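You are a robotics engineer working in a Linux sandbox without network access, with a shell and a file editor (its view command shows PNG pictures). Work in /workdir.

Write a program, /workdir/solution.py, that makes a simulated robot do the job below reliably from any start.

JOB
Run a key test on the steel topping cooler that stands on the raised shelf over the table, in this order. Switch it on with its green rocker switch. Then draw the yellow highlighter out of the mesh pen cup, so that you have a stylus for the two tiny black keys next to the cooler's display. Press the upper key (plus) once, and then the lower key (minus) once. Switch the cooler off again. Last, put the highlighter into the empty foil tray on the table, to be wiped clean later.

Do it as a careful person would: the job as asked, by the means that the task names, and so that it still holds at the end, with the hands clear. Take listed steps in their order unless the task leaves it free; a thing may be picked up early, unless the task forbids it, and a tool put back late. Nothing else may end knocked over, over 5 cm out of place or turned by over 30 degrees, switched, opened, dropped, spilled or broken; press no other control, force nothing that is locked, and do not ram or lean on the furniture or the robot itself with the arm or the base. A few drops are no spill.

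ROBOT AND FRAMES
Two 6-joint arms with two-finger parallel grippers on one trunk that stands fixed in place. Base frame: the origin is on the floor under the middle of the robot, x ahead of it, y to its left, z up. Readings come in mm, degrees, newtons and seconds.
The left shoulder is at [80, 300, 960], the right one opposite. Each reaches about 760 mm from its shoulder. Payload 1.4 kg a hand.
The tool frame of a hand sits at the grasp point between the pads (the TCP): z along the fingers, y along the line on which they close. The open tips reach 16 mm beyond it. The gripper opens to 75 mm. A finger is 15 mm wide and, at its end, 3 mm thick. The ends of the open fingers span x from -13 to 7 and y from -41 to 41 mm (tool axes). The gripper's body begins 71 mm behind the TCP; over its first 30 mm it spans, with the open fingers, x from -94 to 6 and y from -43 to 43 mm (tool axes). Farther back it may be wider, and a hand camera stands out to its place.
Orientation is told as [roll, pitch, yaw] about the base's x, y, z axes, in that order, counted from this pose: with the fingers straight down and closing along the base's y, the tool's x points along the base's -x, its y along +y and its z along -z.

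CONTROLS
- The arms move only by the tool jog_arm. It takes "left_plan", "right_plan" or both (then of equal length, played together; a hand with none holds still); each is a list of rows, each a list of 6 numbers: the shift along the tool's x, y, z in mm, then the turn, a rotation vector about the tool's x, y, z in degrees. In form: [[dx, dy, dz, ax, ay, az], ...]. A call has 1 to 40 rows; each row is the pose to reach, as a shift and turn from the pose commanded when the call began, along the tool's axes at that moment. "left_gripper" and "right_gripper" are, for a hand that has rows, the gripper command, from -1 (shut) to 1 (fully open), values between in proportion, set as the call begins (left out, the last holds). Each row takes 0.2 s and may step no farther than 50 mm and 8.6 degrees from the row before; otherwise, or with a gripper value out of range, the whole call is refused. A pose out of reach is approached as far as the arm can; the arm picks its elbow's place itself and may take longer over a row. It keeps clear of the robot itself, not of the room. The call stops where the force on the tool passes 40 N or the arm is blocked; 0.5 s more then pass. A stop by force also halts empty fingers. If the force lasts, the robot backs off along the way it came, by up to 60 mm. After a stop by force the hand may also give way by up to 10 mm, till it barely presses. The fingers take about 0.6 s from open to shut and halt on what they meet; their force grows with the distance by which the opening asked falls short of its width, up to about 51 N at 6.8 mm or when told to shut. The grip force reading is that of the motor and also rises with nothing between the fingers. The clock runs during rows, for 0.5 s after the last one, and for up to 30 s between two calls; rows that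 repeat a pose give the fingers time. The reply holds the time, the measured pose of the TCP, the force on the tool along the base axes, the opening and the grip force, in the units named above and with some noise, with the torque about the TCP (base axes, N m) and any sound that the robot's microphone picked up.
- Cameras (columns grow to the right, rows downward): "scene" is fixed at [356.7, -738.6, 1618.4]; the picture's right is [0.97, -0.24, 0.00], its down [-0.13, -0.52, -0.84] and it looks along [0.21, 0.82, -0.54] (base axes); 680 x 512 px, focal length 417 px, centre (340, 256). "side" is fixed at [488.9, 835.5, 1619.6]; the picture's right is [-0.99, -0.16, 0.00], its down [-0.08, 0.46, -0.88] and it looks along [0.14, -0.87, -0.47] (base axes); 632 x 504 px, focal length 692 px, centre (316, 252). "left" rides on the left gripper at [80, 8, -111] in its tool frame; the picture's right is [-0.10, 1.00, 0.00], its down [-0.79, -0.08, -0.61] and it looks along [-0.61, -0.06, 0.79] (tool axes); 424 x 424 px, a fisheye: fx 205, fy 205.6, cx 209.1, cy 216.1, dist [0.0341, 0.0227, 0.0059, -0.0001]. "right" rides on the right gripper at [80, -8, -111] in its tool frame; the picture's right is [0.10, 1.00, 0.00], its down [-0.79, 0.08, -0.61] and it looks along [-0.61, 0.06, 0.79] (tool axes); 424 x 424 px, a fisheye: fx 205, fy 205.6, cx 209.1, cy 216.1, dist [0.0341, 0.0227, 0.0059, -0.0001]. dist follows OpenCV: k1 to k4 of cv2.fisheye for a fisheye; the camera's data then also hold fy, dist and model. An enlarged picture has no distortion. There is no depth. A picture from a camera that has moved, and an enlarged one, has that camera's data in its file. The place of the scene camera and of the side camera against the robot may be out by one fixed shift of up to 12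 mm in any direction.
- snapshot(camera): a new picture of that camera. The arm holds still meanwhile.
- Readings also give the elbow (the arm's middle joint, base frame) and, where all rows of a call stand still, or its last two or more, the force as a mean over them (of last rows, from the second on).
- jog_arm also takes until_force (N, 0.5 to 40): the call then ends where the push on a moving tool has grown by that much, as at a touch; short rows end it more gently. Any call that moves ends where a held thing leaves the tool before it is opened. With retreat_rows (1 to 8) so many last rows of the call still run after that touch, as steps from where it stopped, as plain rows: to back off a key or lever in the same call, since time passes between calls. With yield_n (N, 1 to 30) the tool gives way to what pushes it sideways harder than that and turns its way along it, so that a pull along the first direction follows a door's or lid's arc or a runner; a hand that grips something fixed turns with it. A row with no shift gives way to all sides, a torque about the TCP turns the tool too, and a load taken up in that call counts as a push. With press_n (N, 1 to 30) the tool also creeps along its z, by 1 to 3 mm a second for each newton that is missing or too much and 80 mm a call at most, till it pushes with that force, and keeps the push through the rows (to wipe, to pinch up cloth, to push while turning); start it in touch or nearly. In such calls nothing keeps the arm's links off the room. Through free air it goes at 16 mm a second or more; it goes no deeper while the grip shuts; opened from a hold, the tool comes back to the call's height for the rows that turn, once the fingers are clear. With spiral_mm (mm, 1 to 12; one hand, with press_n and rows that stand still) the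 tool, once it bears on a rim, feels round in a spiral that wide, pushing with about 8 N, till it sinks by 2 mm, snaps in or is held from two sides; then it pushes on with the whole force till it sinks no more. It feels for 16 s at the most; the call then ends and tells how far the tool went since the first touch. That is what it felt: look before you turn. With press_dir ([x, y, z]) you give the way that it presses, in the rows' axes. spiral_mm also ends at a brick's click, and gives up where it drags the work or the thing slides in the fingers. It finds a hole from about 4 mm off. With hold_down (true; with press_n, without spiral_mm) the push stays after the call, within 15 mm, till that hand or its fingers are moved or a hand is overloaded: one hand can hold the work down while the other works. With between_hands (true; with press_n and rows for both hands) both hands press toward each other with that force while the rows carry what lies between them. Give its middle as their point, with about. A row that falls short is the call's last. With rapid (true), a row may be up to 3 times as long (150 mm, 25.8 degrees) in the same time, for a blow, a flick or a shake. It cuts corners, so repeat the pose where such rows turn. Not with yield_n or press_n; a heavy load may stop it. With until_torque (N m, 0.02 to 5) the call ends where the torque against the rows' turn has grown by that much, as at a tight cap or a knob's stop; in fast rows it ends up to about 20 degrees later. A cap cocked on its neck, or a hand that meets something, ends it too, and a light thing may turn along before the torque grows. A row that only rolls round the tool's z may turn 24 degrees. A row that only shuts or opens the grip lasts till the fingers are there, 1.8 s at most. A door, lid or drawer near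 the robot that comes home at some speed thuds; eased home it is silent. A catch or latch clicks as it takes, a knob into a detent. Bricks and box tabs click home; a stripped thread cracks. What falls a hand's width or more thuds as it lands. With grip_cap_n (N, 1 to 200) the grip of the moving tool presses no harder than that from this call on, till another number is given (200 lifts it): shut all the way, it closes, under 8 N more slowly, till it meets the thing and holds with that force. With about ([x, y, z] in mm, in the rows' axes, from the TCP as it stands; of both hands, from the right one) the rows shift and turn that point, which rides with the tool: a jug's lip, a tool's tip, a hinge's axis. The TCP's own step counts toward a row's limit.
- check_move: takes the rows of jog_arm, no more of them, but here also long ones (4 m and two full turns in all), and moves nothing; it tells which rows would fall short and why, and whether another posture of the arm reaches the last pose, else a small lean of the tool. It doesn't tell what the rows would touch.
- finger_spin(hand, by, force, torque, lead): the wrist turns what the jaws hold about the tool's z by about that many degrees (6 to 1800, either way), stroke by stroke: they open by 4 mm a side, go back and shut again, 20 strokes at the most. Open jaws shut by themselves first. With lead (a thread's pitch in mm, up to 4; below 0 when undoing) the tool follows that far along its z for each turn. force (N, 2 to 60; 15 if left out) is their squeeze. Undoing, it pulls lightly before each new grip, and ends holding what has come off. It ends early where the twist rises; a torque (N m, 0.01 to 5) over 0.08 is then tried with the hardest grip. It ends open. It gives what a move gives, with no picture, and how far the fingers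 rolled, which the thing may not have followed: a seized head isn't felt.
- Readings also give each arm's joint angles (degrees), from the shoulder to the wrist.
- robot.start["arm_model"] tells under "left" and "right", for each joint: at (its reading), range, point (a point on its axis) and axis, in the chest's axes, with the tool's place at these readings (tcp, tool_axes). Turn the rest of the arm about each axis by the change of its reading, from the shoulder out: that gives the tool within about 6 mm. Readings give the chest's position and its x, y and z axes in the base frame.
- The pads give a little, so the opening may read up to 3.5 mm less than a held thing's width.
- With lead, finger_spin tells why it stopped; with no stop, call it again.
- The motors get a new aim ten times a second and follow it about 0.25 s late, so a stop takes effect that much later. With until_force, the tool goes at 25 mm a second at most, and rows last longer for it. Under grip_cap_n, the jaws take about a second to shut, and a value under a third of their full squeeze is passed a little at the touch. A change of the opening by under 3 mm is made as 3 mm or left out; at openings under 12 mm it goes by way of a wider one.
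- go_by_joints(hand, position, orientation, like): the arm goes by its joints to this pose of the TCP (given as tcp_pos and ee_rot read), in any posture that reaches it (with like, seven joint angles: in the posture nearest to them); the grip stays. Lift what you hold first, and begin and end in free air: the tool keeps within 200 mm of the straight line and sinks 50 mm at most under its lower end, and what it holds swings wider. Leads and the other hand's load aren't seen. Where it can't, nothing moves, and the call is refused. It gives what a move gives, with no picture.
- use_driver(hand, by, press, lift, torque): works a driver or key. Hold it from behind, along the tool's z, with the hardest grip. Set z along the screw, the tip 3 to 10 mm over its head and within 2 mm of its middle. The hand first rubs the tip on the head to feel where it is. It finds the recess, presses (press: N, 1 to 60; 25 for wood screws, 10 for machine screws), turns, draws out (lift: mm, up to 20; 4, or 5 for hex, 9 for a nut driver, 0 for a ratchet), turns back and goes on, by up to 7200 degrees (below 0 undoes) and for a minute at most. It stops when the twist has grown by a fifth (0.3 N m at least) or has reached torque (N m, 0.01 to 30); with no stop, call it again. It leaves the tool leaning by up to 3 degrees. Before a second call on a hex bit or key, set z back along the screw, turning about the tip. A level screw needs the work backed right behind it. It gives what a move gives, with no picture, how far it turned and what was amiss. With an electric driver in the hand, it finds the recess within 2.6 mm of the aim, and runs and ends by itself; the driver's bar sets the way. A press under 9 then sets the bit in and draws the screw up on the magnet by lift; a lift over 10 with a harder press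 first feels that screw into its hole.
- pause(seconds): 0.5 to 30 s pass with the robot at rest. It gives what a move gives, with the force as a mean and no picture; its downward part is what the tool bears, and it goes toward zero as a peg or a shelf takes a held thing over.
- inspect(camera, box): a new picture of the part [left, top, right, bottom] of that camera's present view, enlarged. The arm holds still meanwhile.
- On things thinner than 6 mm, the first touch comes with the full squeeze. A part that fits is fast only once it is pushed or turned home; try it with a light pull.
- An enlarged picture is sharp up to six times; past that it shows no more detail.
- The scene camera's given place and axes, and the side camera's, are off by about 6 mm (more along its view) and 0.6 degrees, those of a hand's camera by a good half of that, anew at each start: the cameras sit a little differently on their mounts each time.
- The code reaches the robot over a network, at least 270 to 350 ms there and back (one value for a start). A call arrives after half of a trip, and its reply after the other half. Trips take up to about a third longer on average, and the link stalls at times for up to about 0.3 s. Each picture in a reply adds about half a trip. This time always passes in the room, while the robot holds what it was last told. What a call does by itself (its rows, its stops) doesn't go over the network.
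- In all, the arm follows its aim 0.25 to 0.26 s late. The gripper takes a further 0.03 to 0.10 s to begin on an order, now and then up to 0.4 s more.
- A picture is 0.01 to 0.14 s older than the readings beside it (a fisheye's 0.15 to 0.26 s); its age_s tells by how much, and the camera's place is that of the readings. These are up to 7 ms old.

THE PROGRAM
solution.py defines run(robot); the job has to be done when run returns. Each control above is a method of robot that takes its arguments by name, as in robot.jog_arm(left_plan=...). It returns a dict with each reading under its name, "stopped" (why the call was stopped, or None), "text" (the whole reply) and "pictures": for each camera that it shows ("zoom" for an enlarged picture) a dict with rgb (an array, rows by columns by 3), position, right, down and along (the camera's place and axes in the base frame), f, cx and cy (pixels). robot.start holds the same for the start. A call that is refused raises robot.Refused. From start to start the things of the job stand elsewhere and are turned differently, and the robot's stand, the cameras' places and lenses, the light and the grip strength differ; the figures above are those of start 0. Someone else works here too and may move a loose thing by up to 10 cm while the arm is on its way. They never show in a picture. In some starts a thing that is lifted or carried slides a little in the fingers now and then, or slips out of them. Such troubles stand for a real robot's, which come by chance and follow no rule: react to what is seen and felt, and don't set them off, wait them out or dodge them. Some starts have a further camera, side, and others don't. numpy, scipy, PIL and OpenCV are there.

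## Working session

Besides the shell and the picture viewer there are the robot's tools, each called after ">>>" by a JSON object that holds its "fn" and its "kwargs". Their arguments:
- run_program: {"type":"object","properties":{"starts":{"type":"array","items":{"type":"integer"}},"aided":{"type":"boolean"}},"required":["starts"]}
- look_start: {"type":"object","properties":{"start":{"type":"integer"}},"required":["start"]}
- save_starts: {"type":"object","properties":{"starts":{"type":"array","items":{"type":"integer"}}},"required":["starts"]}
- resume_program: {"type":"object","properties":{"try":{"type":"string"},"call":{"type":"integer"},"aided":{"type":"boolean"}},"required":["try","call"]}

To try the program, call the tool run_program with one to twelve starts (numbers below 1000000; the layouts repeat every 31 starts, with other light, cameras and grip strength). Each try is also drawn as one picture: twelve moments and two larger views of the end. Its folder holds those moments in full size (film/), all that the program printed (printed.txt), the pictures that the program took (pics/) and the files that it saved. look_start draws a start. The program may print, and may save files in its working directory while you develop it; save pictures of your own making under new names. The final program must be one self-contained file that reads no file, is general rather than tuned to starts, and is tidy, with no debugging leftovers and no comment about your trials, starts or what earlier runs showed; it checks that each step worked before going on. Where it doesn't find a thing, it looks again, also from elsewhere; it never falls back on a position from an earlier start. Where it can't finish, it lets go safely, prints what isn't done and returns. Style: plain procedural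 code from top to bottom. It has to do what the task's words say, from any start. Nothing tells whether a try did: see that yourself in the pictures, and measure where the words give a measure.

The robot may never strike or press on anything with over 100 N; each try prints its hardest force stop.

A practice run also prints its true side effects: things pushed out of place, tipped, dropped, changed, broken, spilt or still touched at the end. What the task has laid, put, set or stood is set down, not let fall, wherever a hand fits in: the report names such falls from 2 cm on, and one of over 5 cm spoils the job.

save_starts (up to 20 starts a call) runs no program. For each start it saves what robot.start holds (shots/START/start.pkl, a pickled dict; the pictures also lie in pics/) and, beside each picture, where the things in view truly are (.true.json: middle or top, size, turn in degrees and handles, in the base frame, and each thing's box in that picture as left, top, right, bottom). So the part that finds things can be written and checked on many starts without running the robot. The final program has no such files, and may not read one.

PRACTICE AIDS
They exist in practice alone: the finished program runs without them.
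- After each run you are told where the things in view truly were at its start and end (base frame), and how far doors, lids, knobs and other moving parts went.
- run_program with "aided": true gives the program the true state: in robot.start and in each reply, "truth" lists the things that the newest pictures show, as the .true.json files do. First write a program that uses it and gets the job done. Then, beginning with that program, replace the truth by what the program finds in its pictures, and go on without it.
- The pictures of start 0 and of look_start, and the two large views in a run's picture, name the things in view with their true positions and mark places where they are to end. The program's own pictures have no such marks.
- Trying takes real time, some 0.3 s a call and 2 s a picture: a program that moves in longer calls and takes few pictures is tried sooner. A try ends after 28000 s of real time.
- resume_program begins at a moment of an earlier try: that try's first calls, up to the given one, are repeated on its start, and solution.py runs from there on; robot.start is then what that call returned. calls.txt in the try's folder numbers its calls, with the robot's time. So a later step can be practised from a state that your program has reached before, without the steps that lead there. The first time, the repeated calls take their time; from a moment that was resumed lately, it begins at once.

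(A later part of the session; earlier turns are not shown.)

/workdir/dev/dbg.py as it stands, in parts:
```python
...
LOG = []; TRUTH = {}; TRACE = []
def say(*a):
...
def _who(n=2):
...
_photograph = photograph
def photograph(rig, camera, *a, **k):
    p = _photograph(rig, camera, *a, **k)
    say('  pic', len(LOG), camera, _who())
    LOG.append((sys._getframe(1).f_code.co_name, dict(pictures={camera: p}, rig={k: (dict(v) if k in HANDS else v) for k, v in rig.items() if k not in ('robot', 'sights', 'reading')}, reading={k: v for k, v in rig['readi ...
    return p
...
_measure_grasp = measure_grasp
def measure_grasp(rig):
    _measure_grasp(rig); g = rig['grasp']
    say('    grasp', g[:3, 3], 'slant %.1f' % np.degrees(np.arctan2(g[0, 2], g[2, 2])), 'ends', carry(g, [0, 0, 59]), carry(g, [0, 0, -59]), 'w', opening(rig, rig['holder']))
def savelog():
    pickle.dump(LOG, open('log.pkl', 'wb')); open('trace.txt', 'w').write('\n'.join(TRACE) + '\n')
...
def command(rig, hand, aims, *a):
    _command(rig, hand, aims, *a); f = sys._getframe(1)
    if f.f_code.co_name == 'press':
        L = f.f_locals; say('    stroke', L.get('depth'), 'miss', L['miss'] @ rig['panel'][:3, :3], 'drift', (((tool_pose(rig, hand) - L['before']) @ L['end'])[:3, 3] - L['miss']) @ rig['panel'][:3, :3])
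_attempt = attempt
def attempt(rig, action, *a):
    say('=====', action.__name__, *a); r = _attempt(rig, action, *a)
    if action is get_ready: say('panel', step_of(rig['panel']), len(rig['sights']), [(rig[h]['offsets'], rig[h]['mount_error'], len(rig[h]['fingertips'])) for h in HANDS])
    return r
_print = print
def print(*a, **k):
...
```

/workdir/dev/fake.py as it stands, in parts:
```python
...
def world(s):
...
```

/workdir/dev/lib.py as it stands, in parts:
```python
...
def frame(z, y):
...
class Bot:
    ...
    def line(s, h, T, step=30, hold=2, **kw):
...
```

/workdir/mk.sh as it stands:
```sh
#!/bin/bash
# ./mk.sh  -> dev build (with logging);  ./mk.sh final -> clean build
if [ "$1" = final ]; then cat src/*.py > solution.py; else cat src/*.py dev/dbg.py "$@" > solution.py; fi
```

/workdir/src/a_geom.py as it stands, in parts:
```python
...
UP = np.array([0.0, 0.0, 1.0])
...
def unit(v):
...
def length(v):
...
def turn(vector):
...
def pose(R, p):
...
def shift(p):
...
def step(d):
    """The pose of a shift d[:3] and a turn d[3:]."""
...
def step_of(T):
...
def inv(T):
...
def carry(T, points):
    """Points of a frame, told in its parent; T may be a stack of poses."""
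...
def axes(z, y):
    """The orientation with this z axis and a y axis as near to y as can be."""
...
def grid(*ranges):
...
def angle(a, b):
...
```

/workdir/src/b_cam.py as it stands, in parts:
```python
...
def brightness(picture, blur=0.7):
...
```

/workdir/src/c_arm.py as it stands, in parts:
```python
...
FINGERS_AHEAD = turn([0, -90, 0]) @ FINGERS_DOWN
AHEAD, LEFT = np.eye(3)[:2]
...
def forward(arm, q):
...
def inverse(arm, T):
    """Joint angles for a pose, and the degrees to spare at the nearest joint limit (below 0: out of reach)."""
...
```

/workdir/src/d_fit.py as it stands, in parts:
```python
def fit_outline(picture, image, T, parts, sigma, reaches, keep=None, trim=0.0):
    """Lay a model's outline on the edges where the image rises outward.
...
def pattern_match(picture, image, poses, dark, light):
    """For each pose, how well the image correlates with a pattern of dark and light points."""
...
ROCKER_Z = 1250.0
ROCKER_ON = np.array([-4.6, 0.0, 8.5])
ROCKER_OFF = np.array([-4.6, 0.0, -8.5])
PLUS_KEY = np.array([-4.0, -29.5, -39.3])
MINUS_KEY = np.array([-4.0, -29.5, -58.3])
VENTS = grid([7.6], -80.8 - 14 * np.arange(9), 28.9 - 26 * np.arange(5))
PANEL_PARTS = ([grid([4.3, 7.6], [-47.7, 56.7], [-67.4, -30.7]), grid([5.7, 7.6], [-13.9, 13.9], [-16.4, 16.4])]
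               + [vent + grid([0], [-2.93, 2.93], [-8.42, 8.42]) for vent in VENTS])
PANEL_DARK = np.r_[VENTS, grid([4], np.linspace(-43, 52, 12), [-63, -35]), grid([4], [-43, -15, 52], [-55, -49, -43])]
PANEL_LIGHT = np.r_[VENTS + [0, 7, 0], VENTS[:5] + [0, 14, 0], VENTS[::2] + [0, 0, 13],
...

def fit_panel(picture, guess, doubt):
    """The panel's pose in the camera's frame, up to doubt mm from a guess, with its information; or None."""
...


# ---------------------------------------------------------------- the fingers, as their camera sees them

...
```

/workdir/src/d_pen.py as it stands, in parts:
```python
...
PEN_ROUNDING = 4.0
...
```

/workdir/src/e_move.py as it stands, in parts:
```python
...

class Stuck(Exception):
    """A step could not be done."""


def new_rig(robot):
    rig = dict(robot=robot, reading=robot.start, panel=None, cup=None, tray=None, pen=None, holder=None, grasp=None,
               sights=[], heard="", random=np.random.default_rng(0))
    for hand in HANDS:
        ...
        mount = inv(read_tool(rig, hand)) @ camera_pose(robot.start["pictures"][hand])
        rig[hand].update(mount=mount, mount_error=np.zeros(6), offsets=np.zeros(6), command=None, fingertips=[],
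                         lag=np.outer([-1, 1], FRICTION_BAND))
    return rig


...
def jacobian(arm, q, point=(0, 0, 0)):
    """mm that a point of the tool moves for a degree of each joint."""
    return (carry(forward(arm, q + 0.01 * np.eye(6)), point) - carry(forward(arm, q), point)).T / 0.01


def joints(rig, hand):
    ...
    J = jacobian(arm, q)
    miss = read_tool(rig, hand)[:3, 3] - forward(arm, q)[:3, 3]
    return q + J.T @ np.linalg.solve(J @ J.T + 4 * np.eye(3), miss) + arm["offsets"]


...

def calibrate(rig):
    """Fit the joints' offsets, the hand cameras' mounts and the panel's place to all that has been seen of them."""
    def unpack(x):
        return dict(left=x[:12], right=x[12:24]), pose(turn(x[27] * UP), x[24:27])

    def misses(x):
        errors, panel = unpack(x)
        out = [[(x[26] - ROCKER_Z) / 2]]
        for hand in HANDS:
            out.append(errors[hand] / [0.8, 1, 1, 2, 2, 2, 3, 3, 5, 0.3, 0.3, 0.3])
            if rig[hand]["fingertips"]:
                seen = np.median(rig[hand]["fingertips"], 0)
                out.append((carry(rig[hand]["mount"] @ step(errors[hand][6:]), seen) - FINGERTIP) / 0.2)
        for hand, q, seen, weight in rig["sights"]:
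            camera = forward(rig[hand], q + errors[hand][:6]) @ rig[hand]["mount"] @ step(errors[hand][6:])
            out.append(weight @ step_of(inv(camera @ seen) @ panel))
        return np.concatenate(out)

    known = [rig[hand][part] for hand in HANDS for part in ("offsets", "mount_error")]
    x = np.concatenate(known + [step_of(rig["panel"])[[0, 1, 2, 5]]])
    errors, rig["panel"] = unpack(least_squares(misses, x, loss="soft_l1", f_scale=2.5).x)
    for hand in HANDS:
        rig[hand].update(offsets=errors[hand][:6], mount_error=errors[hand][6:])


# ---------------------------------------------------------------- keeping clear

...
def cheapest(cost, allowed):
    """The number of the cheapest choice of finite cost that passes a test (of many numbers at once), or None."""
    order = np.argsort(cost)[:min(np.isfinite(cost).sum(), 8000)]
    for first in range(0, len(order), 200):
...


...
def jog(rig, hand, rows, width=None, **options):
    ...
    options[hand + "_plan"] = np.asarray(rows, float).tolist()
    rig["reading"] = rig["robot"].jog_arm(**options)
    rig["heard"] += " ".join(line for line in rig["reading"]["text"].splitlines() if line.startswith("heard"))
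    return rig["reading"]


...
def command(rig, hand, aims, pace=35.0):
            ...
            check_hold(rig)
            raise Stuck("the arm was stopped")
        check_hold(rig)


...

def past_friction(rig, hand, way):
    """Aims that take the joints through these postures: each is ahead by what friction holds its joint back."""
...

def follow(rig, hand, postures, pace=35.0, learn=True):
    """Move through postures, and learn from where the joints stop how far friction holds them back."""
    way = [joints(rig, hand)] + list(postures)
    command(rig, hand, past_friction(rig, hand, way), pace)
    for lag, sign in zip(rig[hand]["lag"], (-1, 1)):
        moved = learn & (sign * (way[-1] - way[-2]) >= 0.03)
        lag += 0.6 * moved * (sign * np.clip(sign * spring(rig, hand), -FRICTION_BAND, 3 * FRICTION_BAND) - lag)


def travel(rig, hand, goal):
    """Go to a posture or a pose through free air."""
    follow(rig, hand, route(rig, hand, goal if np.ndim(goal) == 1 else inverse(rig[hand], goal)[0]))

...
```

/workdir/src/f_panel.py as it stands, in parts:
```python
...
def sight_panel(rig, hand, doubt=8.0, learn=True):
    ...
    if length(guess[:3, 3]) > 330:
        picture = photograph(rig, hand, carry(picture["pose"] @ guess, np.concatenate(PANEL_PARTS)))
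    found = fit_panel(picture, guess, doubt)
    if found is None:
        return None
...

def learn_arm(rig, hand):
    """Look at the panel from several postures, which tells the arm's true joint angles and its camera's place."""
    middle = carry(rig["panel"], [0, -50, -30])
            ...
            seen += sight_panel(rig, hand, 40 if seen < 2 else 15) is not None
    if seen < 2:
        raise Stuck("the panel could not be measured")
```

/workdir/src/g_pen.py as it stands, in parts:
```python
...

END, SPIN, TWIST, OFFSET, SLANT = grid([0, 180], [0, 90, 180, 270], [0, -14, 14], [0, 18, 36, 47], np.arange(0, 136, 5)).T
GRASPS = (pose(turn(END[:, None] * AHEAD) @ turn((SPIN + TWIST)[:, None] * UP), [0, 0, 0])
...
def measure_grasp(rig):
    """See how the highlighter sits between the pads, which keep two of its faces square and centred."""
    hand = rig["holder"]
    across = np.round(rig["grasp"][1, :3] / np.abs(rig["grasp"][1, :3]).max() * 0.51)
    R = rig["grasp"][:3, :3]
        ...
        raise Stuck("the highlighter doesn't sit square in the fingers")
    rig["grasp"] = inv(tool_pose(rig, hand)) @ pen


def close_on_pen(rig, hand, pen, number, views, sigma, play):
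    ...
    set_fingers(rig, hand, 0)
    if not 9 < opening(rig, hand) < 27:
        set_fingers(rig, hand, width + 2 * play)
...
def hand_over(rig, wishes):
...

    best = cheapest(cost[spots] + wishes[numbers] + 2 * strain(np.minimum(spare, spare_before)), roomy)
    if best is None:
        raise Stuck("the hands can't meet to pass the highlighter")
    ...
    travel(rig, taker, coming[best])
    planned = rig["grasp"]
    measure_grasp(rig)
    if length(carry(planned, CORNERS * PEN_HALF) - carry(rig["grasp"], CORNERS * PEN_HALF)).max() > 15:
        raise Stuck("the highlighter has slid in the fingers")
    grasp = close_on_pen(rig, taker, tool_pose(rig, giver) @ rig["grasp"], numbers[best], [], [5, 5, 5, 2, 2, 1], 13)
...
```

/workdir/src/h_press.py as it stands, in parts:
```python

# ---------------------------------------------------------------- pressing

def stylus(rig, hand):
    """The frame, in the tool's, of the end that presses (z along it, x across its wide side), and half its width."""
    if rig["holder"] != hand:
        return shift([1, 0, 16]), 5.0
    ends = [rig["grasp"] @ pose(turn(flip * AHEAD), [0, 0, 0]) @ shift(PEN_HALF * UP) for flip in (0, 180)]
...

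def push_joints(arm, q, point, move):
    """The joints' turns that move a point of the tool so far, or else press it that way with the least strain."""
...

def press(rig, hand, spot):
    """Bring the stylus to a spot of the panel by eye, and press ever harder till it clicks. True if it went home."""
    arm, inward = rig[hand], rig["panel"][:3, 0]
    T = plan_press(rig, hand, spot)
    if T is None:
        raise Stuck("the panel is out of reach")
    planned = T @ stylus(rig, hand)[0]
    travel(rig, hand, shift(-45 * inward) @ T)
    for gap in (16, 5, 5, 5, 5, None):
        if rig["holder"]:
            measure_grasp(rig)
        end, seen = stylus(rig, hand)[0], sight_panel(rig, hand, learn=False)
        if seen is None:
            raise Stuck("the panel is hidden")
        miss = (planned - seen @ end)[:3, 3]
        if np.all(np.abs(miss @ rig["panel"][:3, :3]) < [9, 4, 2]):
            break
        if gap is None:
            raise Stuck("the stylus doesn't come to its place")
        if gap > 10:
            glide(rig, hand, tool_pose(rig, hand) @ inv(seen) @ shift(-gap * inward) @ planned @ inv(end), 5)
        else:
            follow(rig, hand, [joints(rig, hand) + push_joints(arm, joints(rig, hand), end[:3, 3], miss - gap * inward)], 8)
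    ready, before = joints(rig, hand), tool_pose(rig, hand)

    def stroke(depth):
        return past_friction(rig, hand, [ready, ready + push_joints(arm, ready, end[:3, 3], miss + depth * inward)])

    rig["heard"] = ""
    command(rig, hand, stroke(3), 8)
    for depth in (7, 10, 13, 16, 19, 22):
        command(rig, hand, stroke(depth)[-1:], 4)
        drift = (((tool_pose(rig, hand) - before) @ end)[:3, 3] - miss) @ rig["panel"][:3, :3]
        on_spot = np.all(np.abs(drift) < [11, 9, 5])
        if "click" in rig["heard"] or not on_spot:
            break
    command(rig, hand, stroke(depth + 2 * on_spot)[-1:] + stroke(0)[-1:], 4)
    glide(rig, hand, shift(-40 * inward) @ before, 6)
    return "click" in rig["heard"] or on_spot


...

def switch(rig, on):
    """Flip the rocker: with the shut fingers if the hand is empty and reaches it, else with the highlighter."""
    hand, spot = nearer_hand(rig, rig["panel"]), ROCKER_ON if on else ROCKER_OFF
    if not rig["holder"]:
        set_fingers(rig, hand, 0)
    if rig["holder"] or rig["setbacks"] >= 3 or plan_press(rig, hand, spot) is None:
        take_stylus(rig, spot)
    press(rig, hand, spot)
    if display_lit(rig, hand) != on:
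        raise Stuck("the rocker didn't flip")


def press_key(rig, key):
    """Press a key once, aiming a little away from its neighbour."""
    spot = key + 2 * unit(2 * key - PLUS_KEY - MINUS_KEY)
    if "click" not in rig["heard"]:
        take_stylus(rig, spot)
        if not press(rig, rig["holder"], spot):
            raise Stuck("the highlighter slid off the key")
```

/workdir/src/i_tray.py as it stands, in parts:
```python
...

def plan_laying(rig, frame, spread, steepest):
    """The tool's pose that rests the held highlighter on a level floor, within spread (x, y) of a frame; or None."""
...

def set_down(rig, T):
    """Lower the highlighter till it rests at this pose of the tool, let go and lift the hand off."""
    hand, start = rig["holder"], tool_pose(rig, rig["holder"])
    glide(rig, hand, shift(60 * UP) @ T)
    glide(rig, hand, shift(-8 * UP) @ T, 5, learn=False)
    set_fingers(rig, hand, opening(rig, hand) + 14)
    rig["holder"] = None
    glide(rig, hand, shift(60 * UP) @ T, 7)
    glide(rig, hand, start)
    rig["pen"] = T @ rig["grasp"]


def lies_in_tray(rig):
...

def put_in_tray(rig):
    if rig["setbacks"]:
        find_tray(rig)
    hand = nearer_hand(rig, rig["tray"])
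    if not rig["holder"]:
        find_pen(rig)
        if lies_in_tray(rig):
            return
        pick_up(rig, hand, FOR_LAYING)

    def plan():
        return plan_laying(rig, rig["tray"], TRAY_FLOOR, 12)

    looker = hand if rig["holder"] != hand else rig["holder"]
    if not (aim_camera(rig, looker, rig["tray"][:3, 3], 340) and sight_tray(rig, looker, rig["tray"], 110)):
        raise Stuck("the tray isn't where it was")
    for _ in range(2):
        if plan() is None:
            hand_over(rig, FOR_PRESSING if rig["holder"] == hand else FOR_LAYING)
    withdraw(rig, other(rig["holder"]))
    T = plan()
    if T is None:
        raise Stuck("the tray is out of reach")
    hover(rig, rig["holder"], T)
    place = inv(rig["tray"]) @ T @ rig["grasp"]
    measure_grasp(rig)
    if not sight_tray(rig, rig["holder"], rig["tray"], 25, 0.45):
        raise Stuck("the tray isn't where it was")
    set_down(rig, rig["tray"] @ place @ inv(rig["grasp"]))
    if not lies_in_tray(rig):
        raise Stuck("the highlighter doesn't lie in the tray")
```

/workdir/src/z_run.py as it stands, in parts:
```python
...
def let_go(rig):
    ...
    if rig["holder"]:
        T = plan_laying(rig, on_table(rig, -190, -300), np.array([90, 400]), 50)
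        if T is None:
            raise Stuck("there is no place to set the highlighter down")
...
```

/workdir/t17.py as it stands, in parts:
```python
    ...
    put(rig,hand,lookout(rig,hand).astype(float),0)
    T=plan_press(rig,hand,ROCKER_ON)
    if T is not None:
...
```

View /workdir/v/a.png

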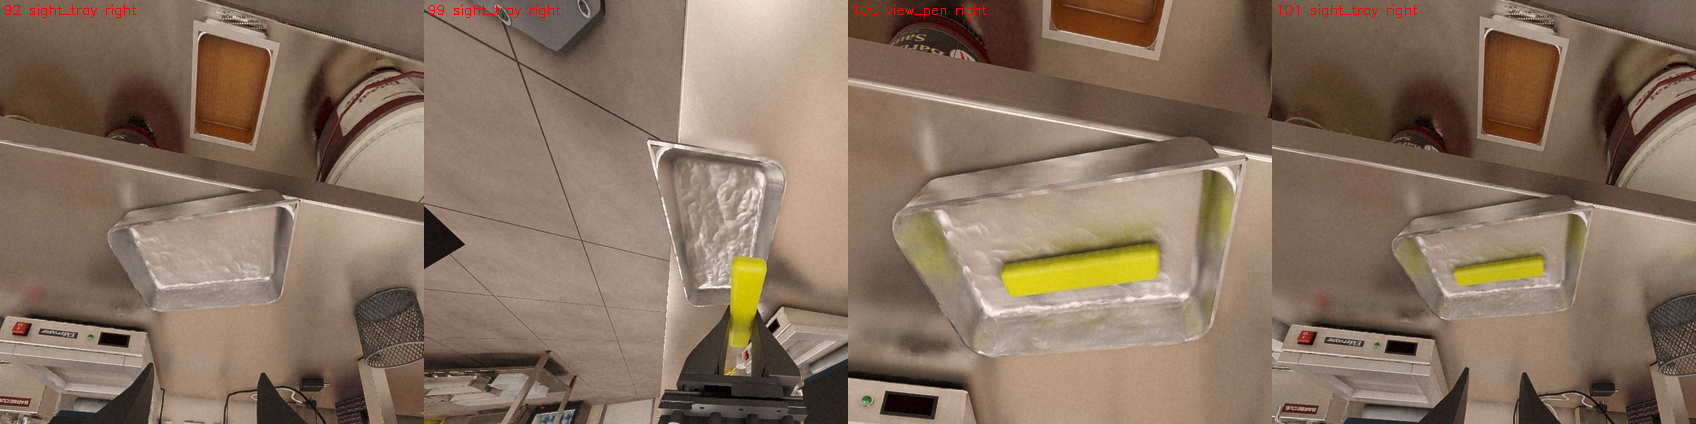

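```bash
cd /workdir
python3 - <<'E'
import re
def sub(f,a,b,n=1):
    s=open(f).read(); assert s.count(a)>=1,(f,a); open(f,'w').write(s.replace(a,b) if n==0 else s.replace(a,b,n))
f='src/e_move.py'
sub(f,'''class Stuck(Exception):
    """A step could not be done."""
''','''class Stuck(Exception):
    """A step could not be done."""


class Stopped(Stuck):
    """A move was cut short."""
''')
sub(f,'''        rig[hand].update(mount=mount, mount_error=np.zeros(6), offsets=np.zeros(6), command=None, fingertips=[],
                         lag=np.outer([-1, 1], FRICTION_BAND))''','''        rig[hand].update(mount=mount, offsets=np.zeros(6), mount_error=np.zeros(6), foot_error=np.zeros(3),
                         command=None, fingertips=[], lag=np.outer([-1, 1], FRICTION_BAND))''')
sub(f,'''    return (carry(forward(arm, q + 0.01 * np.eye(6)), point) - carry(forward(arm, q), point)).T / 0.01
''','''    places = np.stack([carry(forward(arm, q + nudge), point) for nudge in 0.01 * np.eye(7, 6)], -1)
    return (places[..., :6] - places[..., 6:]) / 0.01
''')
sub(f,"miss = read_tool(rig, hand)[:3, 3] - forward","miss = read_tool(rig, hand)[:3, 3] + arm[\"foot_error\"] - forward")
s=open(f).read()
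a=s.index('def calibrate'); b=s.index('# ---------------------------------------------------------------- keeping clear')
s=s[:a]+'''def calibrate(rig):
    """Fit each arm's joint offsets, camera mount and foot, and the panel's place, to all that has been seen of them."""
    def unpack(x):
        return dict(left=np.split(x[:15], [6, 12]), right=np.split(x[15:30], [6, 12])), pose(turn(x[33] * UP), x[30:33])

    def misses(x):
        errors, panel = unpack(x)
        out = [[(panel[2, 3] - ROCKER_Z) / 2], x[:30] / np.tile([0.8, 1, 1, 2.5, 2.5, 3, 3, 3, 5, 0.3, 0.3, 0.3, 6, 6, 4], 2)]
        for hand in HANDS:
            if rig[hand]["fingertips"]:
                seen = np.median(rig[hand]["fingertips"], 0)
                out.append((carry(rig[hand]["mount"] @ step(errors[hand][1]), seen) - FINGERTIP) / 0.2)
        for hand, q, seen, weight in rig["sights"]:
            arm, (offsets, mount_error, foot_error) = rig[hand], errors[hand]
            camera = shift(foot_error - arm["foot_error"]) @ forward(arm, q + offsets) @ arm["mount"] @ step(mount_error)
            out.append(weight @ step_of(inv(camera @ seen) @ panel))
        return np.concatenate(out)

    parts = ("offsets", "mount_error", "foot_error")
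    x = np.concatenate([rig[hand][part] for hand in HANDS for part in parts] + [step_of(rig["panel"])[[0, 1, 2, 5]]])
    errors, rig["panel"] = unpack(least_squares(misses, x, loss="soft_l1", f_scale=2.5).x)
    for hand in HANDS:
        rig[hand].update(zip(parts, errors[hand]), foot=rig[hand]["foot"] - rig[hand]["foot_error"] + errors[hand][2])


'''+s[b:]
open(f,'w').write(s)
sub(f,'raise Stuck("the arm was stopped")','raise Stopped("the arm was stopped")')

f='src/d_fit.py'
s=open(f).read()
a=s.index('def fit_panel'); b=s.index('# ---------------------------------------------------------------- the fingers')
s=s[:a]+'''def fit_panel(picture, guess, doubt, covers):
    """The panel's pose in the camera's frame, up to doubt mm from a guess, with its information; or None.

    covers are balls (centres in the camera's frame, and radii) that hide a part of it.
    """
    def shown(points):
        return (angle(carry(guess, points)[:, None], covers[0]) > np.degrees(covers[1] / length(covers[0]))).all(1)

    gray = brightness(picture)
    span = np.linspace(-doubt, doubt, 2 * int(doubt / 2.5) + 1)
    poses = shift(grid(span, span, [-doubt / 2, 0, doubt / 2]) @ axes(guess[:3, 3], LEFT).T) @ guess
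    scores = pattern_match(picture, gray, poses, PANEL_DARK[shown(PANEL_DARK)], PANEL_LIGHT[shown(PANEL_LIGHT)])
    parts = FRAMES + list(VENTS[shown(VENTS), None] + VENT)
    T, share, information = fit_outline(picture, gray, poses[scores.argmax()], parts, [20, 20, 20, 3, 3, 3], (4, 3, 2, 1.2), trim=1)
    return (T, information) if share > 0.4 else None


'''+s[b:]
s=s.replace('''PANEL_PARTS = ([grid([4.3, 7.6], [-47.7, 56.7], [-67.4, -30.7]), grid([5.7, 7.6], [-13.9, 13.9], [-16.4, 16.4])]
               + [vent + grid([0], [-2.93, 2.93], [-8.42, 8.42]) for vent in VENTS])''','''VENT = grid([0], [-2.93, 2.93], [-8.42, 8.42])
FRAMES = [grid([4.3, 7.6], [-47.7, 56.7], [-67.4, -30.7]), grid([5.7, 7.6], [-13.9, 13.9], [-16.4, 16.4])]''')
s=s.replace('''ROCKER_ON = np.array([-4.6, 0.0, 8.5])
ROCKER_OFF = np.array([-4.6, 0.0, -8.5])''','''ROCKER_ON = np.array([-4.6, 0.0, 9.5])
ROCKER_OFF = np.array([-4.6, 0.0, -9.5])''')
open(f,'w').write(s)

f='src/f_panel.py'
sub(f,'''        picture = photograph(rig, hand, carry(picture["pose"] @ guess, np.concatenate(PANEL_PARTS)))
    found = fit_panel(picture, guess, doubt)
''','''        picture = photograph(rig, hand, carry(picture["pose"] @ guess, np.r_[PANEL_LIGHT, VENTS - 9]))
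    centres, radii = balls(rig, hand, joints(rig, hand))
    centres = carry(inv(picture["pose"]), centres)
    found = fit_panel(picture, guess, doubt, (centres, radii * (length(centres) > 90)))
''')
sub(f,'''    if seen < 2:
        raise Stuck("the panel could not be measured")
''','''    return seen >= 2
''')
f='src/z_run.py'
sub(f,'''        learn_arm(rig, hand)
''','''        if not learn_arm(rig, hand) and hand == first:
            raise Stuck("the panel could not be measured")
''')
E
grep -n "inspect" -B8 -A3 src/e_move.py | head -30; python3 - <<'E'
import pickle,numpy as np
L=pickle.load(open('/workdir/runs/010_start13/log.pkl','rb'))
for i in (3,4):
    p=list(L[i][1]['pictures'].values())[0]; print({k:v for k,v in p.items() if k not in('rgb','pose')})
E
```

```text
72-    if around is None:
73-        picture = rig["robot"].snapshot(camera=camera)["pictures"][camera]
74-    else:
75-        uv = pixels(lens, carry(inv(place), around))
76-        size = np.array(lens["rgb"].shape[1::-1])
77-        half = np.clip(np.ptp(uv, axis=0).max() / 2 + margin, 30, 120)
78-        middle = np.clip((uv.min(0) + uv.max(0)) / 2, half, size - half)
79-        box = [int(v) for v in np.r_[middle - half, middle + half]]
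80:        picture = rig["robot"].inspect(camera=camera, box=box)["pictures"]["zoom"]
81-    return dict(picture, pose=place)
82-
83-
{'position': array([ 438.3,  251.2, 1190. ]), 'right': array([0.1595, 0.9842, 0.0773]), 'down': array([-0.3555, -0.0159,  0.9345]), 'along': array([ 0.921 , -0.1765,  0.3474]), 'f': 205.0, 'cx': 209.1, 'cy': 216.1, 'fy': 205.6, 'dist': array([ 0.0341,  0.0227,  0.0059, -0.0001]), 'model': 'fisheye', 'age_s': 0.195}
{'position': array([ 438.2,  251.2, 1190. ]), 'right': array([0.1595, 0.9842, 0.0773]), 'down': array([-0.3555, -0.0159,  0.9345]), 'along': array([ 0.921 , -0.1765,  0.3474]), 'f': 482.8, 'cx': 231.6, 'cy': 328.0, 'age_s': 0.202}
```

```bash
cd /workdir && cat > ed.py <<'E'
def sub(f,a,b):
    f='/workdir/src/'+f+'.py' if '/' not in f else f
    s=open(f).read(); assert s.count(a)==1,(f,a,s.count(a)); open(f,'w').write(s.replace(a,b))
def func(f,name,new):
    """replace a top-level function"""
    import re
    f='/workdir/src/'+f+'.py'; s=open(f).read()
    a=s.index('def '+name+'('); m=re.search(r'\n\n\n(?=\S)',s[a:]); b=a+m.start()+1 if m else len(s)
    new=new.strip('\n')+'\n'
    s=s[:a]+new+s[b:] if new.strip() else (s[:a]+s[b+2:] if m else s[:a-2])
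    open(f,'w').write(s)
E
python3 - <<'E'
from ed import *
sub('e_move','''        picture = rig["robot"].snapshot(camera=camera)["pictures"][camera]''','''        picture = listen(rig, rig["robot"].snapshot(camera=camera))["pictures"][camera]''')
sub('e_move','''        picture = rig["robot"].inspect(camera=camera, box=box)["pictures"]["zoom"]''','''        picture = listen(rig, rig["robot"].inspect(camera=camera, box=box))["pictures"]["zoom"]''')
sub('e_move','''def photograph(''','''def listen(rig, reply):
    rig["heard"] += " ".join(line for line in reply["text"].splitlines() if line.startswith("heard"))
    return reply


def photograph(''')
sub('e_move','''    rig["reading"] = rig["robot"].jog_arm(**options)
    rig["heard"] += " ".join(line for line in rig["reading"]["text"].splitlines() if line.startswith("heard"))
''','''    rig["reading"] = listen(rig, rig["robot"].jog_arm(**options))
''')
func('h_press','push_joints','')
func('h_press','plan_press','''
def stiffness(arm, q, point):
    """The force (N) with which a point of the tool pushes for each mm that its aim lies beyond it."""
    J = np.degrees(jacobian(arm, q, point))
    return inv(J / (1000 * STIFFNESS) @ np.swapaxes(J, -1, -2) + 1e-3 * np.eye(3))


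def plan_press(rig, hand, spot):
    """The tool's pose with the stylus on a spot of the panel, its wide side level; None if there is none.

    The push should run square to the panel and along the stylus, and the elbow should be well bent.
    """
    end, half = stylus(rig, hand)
    inward, held = rig["panel"][:3, 0], rig["holder"] == hand
    yaw, pitch, roll, side = grid(np.arange(-30, 31, 3), np.arange(-15 if held else -30, 16, 3), [-14, -7, 0, 7, 14], [-90, 90]).T
    R = turn(yaw[:, None] * UP) @ turn(pitch[:, None] * LEFT) @ FINGERS_AHEAD @ turn((roll + side)[:, None] * UP)
    poses = rig["panel"] @ pose(R, spot - half * np.abs(R[:, :1, 0]) * AHEAD) @ inv(end)
    q, spare = inverse(rig[hand], shift((15 if held else 3) * inward) @ poses)
    push = unit(stiffness(rig[hand], q, end[:3, 3]) @ inward)
    lever = np.sum(np.cross(poses[:, :3, :3] @ end[:3, 3], push) * poses[:, :3, 1], 1)
    cost = (np.hypot(yaw, pitch + held * pitch) + np.abs(roll) + angle(push, inward) + 2 * np.abs(lever)) / 10
    best = best_pose(rig, hand, poses, cost + strain(spare) + (2 if held else 12) * strain(q[:, 2] - rig[hand]["limits"][2, 0]), 2)
    return None if best is None else poses[best]


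def advance(arm, q, point, way, aside):
    """The joints' turns that push a point of the tool a few newtons farther along a way, and steer it aside."""
    J, force = jacobian(arm, q, point), stiffness(arm, q, point) @ way
    turns = np.degrees(np.degrees(J.T @ force) / (1000 * STIFFNESS))
    turns *= min(np.clip(3.5 / (force @ way), 1.2, 4), 3 / abs(turns[2]))
    turns[:2] += np.linalg.solve(np.c_[J[:, :2], way], aside)[:2]
    return turns
''')
func('h_press','press','''
def press(rig, hand, spot):
    """Lead the stylus to a spot of the panel by eye, press ever harder till it clicks, and draw back."""
    arm, panel = rig[hand], rig["panel"][:3, :3]
    inward, T = panel[:, 0], plan_press(rig, hand, spot)
    if T is None:
        raise Stuck("the panel is out of reach")
    planned, tolerance = T @ stylus(rig, hand)[0], np.array([9, 5.5] if rig["holder"] else [6, 4])
    travel(rig, hand, shift(-45 * inward) @ T)
    rig["heard"], target, force = "", None, 0
    try:
        for _ in range(30):
            if rig["holder"] and target is None and measure_grasp(rig) > 15:
                raise Stuck("the highlighter has slid in the fingers")
            end, seen = stylus(rig, hand)[0], sight_panel(rig, hand, learn=False)
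            if seen is None:
                raise Stuck("the panel is hidden")
            miss = (planned - seen @ end)[:3, 3] @ panel
            on_spot, clicked = np.all(np.abs(miss[1:]) < tolerance + max(miss[0] - 6, 0) / 2), "click" in rig["heard"]
            if force > MOST_FORCE or (clicked and not on_spot):
                break
            if miss[0] > 22 or not on_spot:
                glide(rig, hand, shift(panel @ miss - 13 * inward) @ tool_pose(rig, hand), 5)
                target, force = None, 0
                continue
            if target is None:
                target, lead = joints(rig, hand), spring(rig, hand)
            turns = advance(arm, target, end[:3, 3], inward, panel @ (miss * [0, 0.4, 0.4]))
            target, lead = target + turns, friction_lead(arm, turns, lead)
            if target[2] < arm["limits"][2, 0] + 1:
                break
            command(rig, hand, [target - turns + lead, target + lead], 2)
            lag = jacobian(arm, joints(rig, hand), end[:3, 3]) @ (target - joints(rig, hand))
            force = inward @ stiffness(arm, joints(rig, hand), end[:3, 3]) @ lag
            if clicked:
                break
    except Stopped:
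        print("The press ended at the force limit.")
    finally:
        glide(rig, hand, shift(-45 * inward) @ tool_pose(rig, hand), 5)
''')
sub('h_press','''pressing

def stylus''','''pressing

MOST_FORCE = 27.0


def stylus''')
func('h_press','switch','''
def switch(rig, on):
    """Flip the rocker: with the shut fingers if the hand is empty and reaches it, else with the highlighter at its edge."""
    hand, spot = nearer_hand(rig, rig["panel"]), ROCKER_ON if on else ROCKER_OFF
    if not rig["holder"]:
        set_fingers(rig, hand, 0)
    if rig["holder"] or rig["setbacks"] >= 3 or plan_press(rig, hand, spot) is None:
        spot = spot * [1, 1, 1.2]
        take_stylus(rig, spot)
    press(rig, hand, spot)
    if display_lit(rig, hand) != on:
        raise Stuck("the rocker didn't flip")
''')
func('h_press','press_key','''
def press_key(rig, key):
    """Press a key till it has clicked once, aiming a little away from its neighbour."""
    spot = key + 1.5 * unit(2 * key - PLUS_KEY - MINUS_KEY)
    if "click" not in rig["heard"]:
        take_stylus(rig, spot)
        press(rig, rig["holder"], spot)
    if "click" not in rig["heard"]:
        raise Stuck("the key didn't click")
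''')
func('e_move','past_friction','''
def friction_lead(arm, turns, lead):
    """How far each joint's aim has to be ahead for these turns; a joint that stands still keeps the lead that it has."""
    return np.where(np.abs(turns) < 0.03, lead, np.choose(turns > 0, arm["lag"]))
''')
func('e_move','follow','''
def follow(rig, hand, postures, pace=35.0, learn=True):
    """Move through postures, and learn from where the joints stop how far friction holds them back."""
    way, aims, lead = [joints(rig, hand)] + list(postures), [], spring(rig, hand)
    for before, after in zip(way, way[1:]):
        had, lead = lead, friction_lead(rig[hand], after - before, lead)
        aims += [before + lead, after + lead] if np.abs(lead - had).max() > 0.3 else [after + lead]
    command(rig, hand, aims, pace)
    for lag, sign in zip(rig[hand]["lag"], (-1, 1)):
        moved = learn & (sign * (way[-1] - way[-2]) >= 0.03)
        lag += 0.6 * moved * (sign * np.clip(sign * spring(rig, hand), -FRICTION_BAND, 3 * FRICTION_BAND) - lag)
''')
sub('g_pen','''    """See how the highlighter sits between the pads, which keep two of its faces square and centred."""
    hand = rig["holder"]
''','''    """See how the highlighter sits between the pads, which keep two of its faces square. Gives how far it has slid."""
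    hand, corners = rig["holder"], carry(rig["grasp"], CORNERS * PEN_HALF)
''')
sub('g_pen','''    rig["grasp"] = inv(tool_pose(rig, hand)) @ pen
''','''    rig["grasp"] = inv(tool_pose(rig, hand)) @ pen
    return length(carry(rig["grasp"], CORNERS * PEN_HALF) - corners).max()
''')
sub('g_pen','''    planned = rig["grasp"]
    measure_grasp(rig)
    if length(carry(planned, CORNERS * PEN_HALF) - carry(rig["grasp"], CORNERS * PEN_HALF)).max() > 15:
''','''    if measure_grasp(rig) > 15:
''')
sub('g_pen','[0, 18, 36, 47]','[20, 40, 47]')
E
grep -n "FOR_LAYING\|FOR_PRESSING" src/*.py | cut -c1-150
```

```text
src/g_pen.py:9:FOR_PRESSING = np.abs(TWIST) / 4 + np.where((OFFSET == 47) & (SLANT <= 50), np.abs(SLANT - 22) / 10 + SPIN % 180 / 30, 100)
src/g_pen.py:10:FOR_LAYING = np.abs(TWIST) / 4 + np.where((OFFSET < 47) & (np.abs(SLANT - 90) <= 30), OFFSET / 25 + np.abs(SLANT - 90) / 30, 100)
src/h_press.py:102:        pick_up(rig, hand, FOR_PRESSING)
src/h_press.py:106:        hand_over(rig, FOR_PRESSING)
src/i_tray.py:83:        pick_up(rig, hand, FOR_LAYING)
src/i_tray.py:93:            hand_over(rig, FOR_PRESSING if rig["holder"] == hand else FOR_LAYING)
```

```bash
cd /workdir && python3 - <<'E'
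from ed import *
s=open('src/g_pen.py').read()
import re
s=re.sub(r'FOR_LAYING = .*\n','',s); open('src/g_pen.py','w').write(s)
sub('g_pen','''    if not 9 < opening(rig, hand) < 27:''','''    if not -3.5 < opening(rig, hand) - width < 1:''')
sub('g_pen','''    best = cheapest(cost[spots] + wishes[numbers] + 2 * strain(np.minimum(spare, spare_before)), roomy)
''','''    crowding = np.maximum(70 - length(GRASPS[numbers, :3, 3] - inv(rig["grasp"])[:3, 3]), 0) / 4
    best = cheapest(cost[spots] + wishes[numbers] + crowding + 2 * strain(np.minimum(spare, spare_before)), roomy)
''')
sub('e_move','min(np.isfinite(cost).sum(), 8000)','min(np.isfinite(cost).sum(), 15000)')
func('i_tray','plan_laying','''
def plan_laying(rig, hand, grasp, floor, spread):
    """The cost and the tool's pose of the gentlest way to lay the highlighter within spread (x, y) of a level frame."""
    along = grasp[:3, 2] * np.sign(grasp[:3, 2] @ (grasp[:3, 3] + 15 * AHEAD))
    yaw, tilt, rock, x, y, lift = grid(np.arange(0, 360, 10), np.arange(0, 43, 3), [0, -15, 15, -30, 30],
                                       np.linspace(-0.8, 0.8, 5), [-0.6, 0, 0.6], [0, 12, 24]).T
    free = spread - np.abs(turn(yaw[:, None] * UP)[:, :2, :2]) @ PEN_HALF[::-2]
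    yaw, tilt, rock, aside, lift, free = (v[free.min(1) > 0] for v in (yaw, tilt, rock, np.c_[x, y] * free, lift, free))
    R = turn(yaw[:, None] * UP) @ turn(tilt[:, None] * LEFT) @ FINGERS_AHEAD @ turn(rock[:, None] * UP)
    R = R @ axes(along, LEFT).T @ grasp[:3, :3]
    height = np.abs(R[:, 2]) @ (PEN_HALF - PEN_ROUNDING) + PEN_ROUNDING + lift
    poses = floor @ pose(R, np.c_[aside, height]) @ inv(grasp)
    cost = (np.interp(height - PEN_HALF[1], [0, 17, 20, 42], [0, 2, 4, 10], right=np.inf) + lift / 6 + np.abs(rock) / 15
            + np.maximum(20 - (free - np.abs(aside)).min(1), 0) / 6 + strain(inverse(rig[hand], shift(60 * UP) @ poses)[1]))
    best = best_pose(rig, hand, poses, cost, 8, width=40)
    return (np.inf, None) if best is None else (cost[best], poses[best])


def laying_wishes(rig, hand):
    """For each grasp, the cost of laying the highlighter into the tray with it."""
    slants = np.arange(15, 106, 15)
    numbers = [np.argmax((SPIN == 90) & (OFFSET == 40) & (SLANT == slant)) for slant in slants]
    costs = [plan_laying(rig, hand, inv(GRASPS[number]), rig["tray"], TRAY_FLOOR)[0] for number in numbers]
    if min(costs) == np.inf:
        raise Stuck("the tray is out of reach")
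    return np.interp(SLANT, slants, np.minimum(costs, 30), 30, 30) + np.abs(TWIST) / 4 + np.abs(OFFSET - 40) / 8 + (SPIN % 180 == 0)
''')
func('i_tray','set_down','''
def set_down(rig, T):
    """Lower the highlighter till it rests at this pose of the tool, let go and lift the hand off."""
    hand, start = rig["holder"], tool_pose(rig, rig["holder"])
    glide(rig, hand, shift(60 * UP) @ T)
    glide(rig, hand, shift(-6 * UP) @ T, 5, learn=False)
    set_fingers(rig, hand, 40)
    rig["holder"] = None
    glide(rig, hand, shift(45 * UP) @ T @ shift(-20 * UP), 7)
    glide(rig, hand, start)
    rig["pen"] = T @ rig["grasp"]
''')
func('i_tray','put_in_tray','''
def put_in_tray(rig):
    if rig["setbacks"]:
        find_tray(rig)
    hand = nearer_hand(rig, rig["tray"])
    if not rig["holder"]:
        find_pen(rig)
        if lies_in_tray(rig):
            return
        pick_up(rig, hand, laying_wishes(rig, hand))
    if not (aim_camera(rig, hand, rig["tray"][:3, 3], 340) and sight_tray(rig, hand, rig["tray"], 110)):
        raise Stuck("the tray isn't where it was")
    wishes = laying_wishes(rig, hand)
    for passes_left in (2, 1, 0):
        cost, T = plan_laying(rig, rig["holder"], rig["grasp"], rig["tray"], TRAY_FLOOR)
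        if cost < (np.inf if rig["holder"] == hand else wishes.min() + 3):
            break
        if not passes_left:
            raise Stuck("the highlighter can't be held for laying")
        hand_over(rig, FOR_PRESSING if rig["holder"] == hand else wishes)
    withdraw(rig, other(rig["holder"]))
    place = inv(rig["tray"]) @ T @ rig["grasp"]
    hover(rig, rig["holder"], T)
    if measure_grasp(rig) > 12:
        raise Stuck("the highlighter has slid in the fingers")
    if not sight_tray(rig, rig["holder"], rig["tray"], 35, 0.48):
        raise Stuck("the tray isn't where it was")
    set_down(rig, rig["tray"] @ place @ inv(rig["grasp"]))
    if not lies_in_tray(rig):
        raise Stuck("the highlighter doesn't lie in the tray")
''')
sub('z_run','''        T = plan_laying(rig, on_table(rig, -190, -300), np.array([90, 400]), 50)
''','''        hand = rig["holder"]
        T = plan_laying(rig, hand, rig["grasp"], on_table(rig, -190, -300) @ step([0, 0, 0, 0, 0, 90]), np.array([450, 100]))[1]
''')
sub('z_run','''        hand = rig["holder"]
        hover''','''        hover''')
f='/workdir/dev/dbg.py'
sub(f,'''    _measure_grasp(rig); g = rig['grasp']
''','''    r = _measure_grasp(rig); g = rig['grasp']
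''')
sub(f,''''w', opening(rig, rig['holder']))
''',''''w', opening(rig, rig['holder']), 'slid %.1f' % r); return r
''')
s=open(f).read(); a=s.index("    if f.f_code.co_name == 'press':"); b=s.index('_attempt = attempt')
s=s[:a]+'''    if f.f_code.co_name == 'press':
        L = f.f_locals; say('    stroke miss', L['miss'], 'force before %.1f' % L['force'], 'reading', np.array(rig['reading'][hand + '_ft_force']) @ L['panel'], 'q3 %.0f' % L['target'][2])
_plan_laying = plan_laying
def plan_laying(rig, hand, grasp, floor, spread):
    c, T = _plan_laying(rig, hand, grasp, floor, spread)
    say('    laying', hand, 'slant %.0f' % np.degrees(np.arctan2(grasp[0, 2], grasp[2, 2])), '%.1f' % c, *(() if T is None else ((inv(floor) @ T @ grasp)[:3, 3], 'tilt %.0f' % angle((T @ grasp)[:3, 2], UP))))
    return c, T
'''+s[b:]
s=s.replace("(rig[h]['offsets'], rig[h]['mount_error'], len(rig[h]['fingertips']))","(np.r_[rig[h]['offsets'], rig[h]['mount_error'], rig[h]['foot_error']], len(rig[h]['fingertips']))")
s=s.replace("say('  pic', len(LOG), camera, _who())","\n    if not _who().startswith('sight_panel<press'): say('  pic', len(LOG), camera, _who())\n    else: say('  pic', len(LOG))")
s=s.replace("""for k, v in rig.items() if k not in ('robot', 'sights', 'reading')}""","""for k, v in rig.items() if k not in ('robot', 'reading')}""")
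open(f,'w').write(s)
E
./mk.sh; cat > t18.py <<'E'
from dev.fake import *
import time
for s in map(int,sys.argv[1:]):
    t0=time.time()
    rig=world(s); hand=nearer_hand(rig,rig['panel']); arm=rig[hand]; P=rig['panel'][:3,:3]
    def show(T):
        if T is None: return None
        e=stylus(rig,hand)[0]; q=inverse(arm,T)[0]; a=(T@e)[:3,2]@P
        return 'q%s yaw %.0f pitch %.0f F%s'%(q.round().astype(int),np.degrees(np.arctan2(a[1],a[0])),np.degrees(np.arcsin(a[2])),stiffness(arm,q,e[:3,3])@P[:,0]@P)
    n,_=plan_pick(rig,hand,FOR_PRESSING)
    put(rig,hand,lookout(rig,hand).astype(float),0)
    print(s,hand,'finger',show(plan_press(rig,hand,ROCKER_ON)))
    if n is None: print('   NO PICK'); continue
    rig.update(holder=hand,grasp=inv(GRASPS[n]),pen=None); put(rig,hand,lookout(rig,hand).astype(float),13)
    print('   slant',SLANT[n],OFFSET[n],SPIN[n],TWIST[n],show(plan_press(rig,hand,ROCKER_ON)))
    h=nearer_hand(rig,rig['tray']); TRACE.clear()
    c,T=plan_laying(rig,hand,rig['grasp'],rig['tray'],TRAY_FLOOR)
    w=laying_wishes(rig,h)
    print('   tray',h,'%.0f'%length(rig['tray'][:2,3]-rig[h]['foot'][:2]),'own %.1f'%c,None if T is None else '%.0f'%((T@rig['grasp'])[2,3]-857),'wishes',np.array([w[SLANT==k].min() for k in range(15,106,15)]),'%.0fs'%(time.time()-t0))
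E
python3 t18.py $(seq 0 15) > /tmp/a.txt & python3 t18.py $(seq 16 30) > /tmp/b.txt; wait; cat /tmp/a.txt /tmp/b.txt
```

```text
0 left finger q[ -6  42  56 -27 102  86] yaw 12 pitch 18 F[ 8.4 -0.2  2.9]
   slant 40.0 47.0 180.0 0.0 q[  4  24  67  -1 141  90] yaw -0 pitch -0 F[1.  0.2 0.1]
   tray right 645 own inf None wishes [ 8.4 30.  30.  30.  30.  30.  30. ] 3s
1 right finger q[ -5  44  56 -34 115  79] yaw 15 pitch 21 F[4.2 2.9 1.9]
   slant 25.0 47.0 180.0 0.0 q[  5  24  72 -10 143  88] yaw 24 pitch 3 F[0.9 0.4 0.2]
   tray right 334 own 14.1 40 wishes [30.  14.8 18.3 30.  30.  30.  30. ] 1s
2 left finger q[ 11  55  38 -28  76 -84] yaw -21 pitch 24 F[25.2 -2.6 10.3]
   slant 50.0 47.0 180.0 0.0 q[ 23  35  54  -3 152  89] yaw -6 pitch 3 F[1.  0.1 0.2]
   tray right 522 own inf None wishes [ 9.5 15.  30.  30.  30.  30.  30. ] 1s
3 left finger q[-11  59  31 -24 105  76] yaw 24 pitch 24 F[52.8  7.9 21.4]
   slant 30.0 47.0 180.0 0.0 q[-23  34  56  -4  37 -88] yaw -3 pitch 3 F[ 1.1 -0.1  0.2]
   tray right 582 own 8.8 34 wishes [ 6.7  8.1 10.  30.  30.  30.  30. ] 1s
4 left finger q[-64  13  84 -10  70  91] yaw 3 pitch 3 F[ 1.2 -0.   0.2]
   slant 25.0 47.0 180.0 0.0 q[-69  -5 100  -5  37 -90] yaw 0 pitch -0 F[ 1.1 -0.   0.1]
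16 left finger q[ -6  52  42 -26 103  85] yaw 24 pitch 21 F[20.1  3.3  7.7]
   slant 25.0 47.0 180.0 0.0 q[-15  28  60   2  46 -90] yaw 0 pitch -0 F[ 1.1 -0.   0.1]
   tray right 480 own 12.2 40 wishes [ 9.2 11.7 15.2 30.  30.  30.  30. ] 1s
17 left finger q[  0  50  45 -27  77 -85] yaw -12 pitch 21 F[17.7  0.7  6.6]
   slant 35.0 47.0 180.0 0.0 q[-12  29  63  -7  36 -88] yaw -6 pitch 3 F[ 1.1 -0.2  0.2]
   tray right 599 own inf None wishes [ 8.4 30.  30.  30.  30.  30.  30. ] 2s
18 left finger q[ -1  50  45 -27 102  85] yaw 12 pitch 21 F[17.3 -0.6  6.5]
   slant 40.0 47.0 180.0 0.0 q[  9  29  59   2 141  90] yaw 0 pitch -0 F[1.  0.1 0.1]
   tray right 543 own 9.3 36 wishes [ 6.9  8.2 10.2 30.  30.  30.  30. ] 1s
19 left finger q[  6  50  45 -27 103  85] yaw 9 pitch 21 F[17.5 -1.6  6.6]
   slant 45.0 47.0 180.0 0.0 q[ 18  31  61  -6 149  89] yaw -3 pitch 3 F[1.1 0.1 0.2]
   tray right 518 own inf None wishes [ 7.4 10.1 15.2 30.  30.  30.  30. ] 1s
20 left finger q[  8  48  50 -29 105  84] yaw 9 pitch 21 F[13.4 -1.5  5. ]
   slant 50.0 47.0 180.0 0.0 q[ 21  31  61  -6 153  88] yaw -6 pitch 3 F[1.  0.1 0.2]
   tray right 524 own inf None wishes [10.6 30.  30.  30.  30.  30.  30. ] 1s
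21 right finger q[ -1  31  73 -33 128  78] yaw 3 pitch 15 F[1.9 0.9 0.7]
   slant 25.0 47.0 180.0 0.0 q[  8  14  85 -14 149  87] yaw 18 pitch 3 F[0.9 0.3 0.1]Traceback (most recent call last):
  File "/workdir/t18.py", line 18, in <module>
    w=laying_wishes(rig,h)
  File "/workdir/solution.py", line 1233, in laying_wishes
    raise Stuck("the tray is out of reach")
solution.Stuck: the tray is out of reach
Traceback (most recent call last):
  File "/workdir/t18.py", line 18, in <module>
    w=laying_wishes(rig,h)
  File "/workdir/solution.py", line 1233, in laying_wishes
    raise Stuck("the tray is out of reach")
solution.Stuck: the tray is out of reach
```

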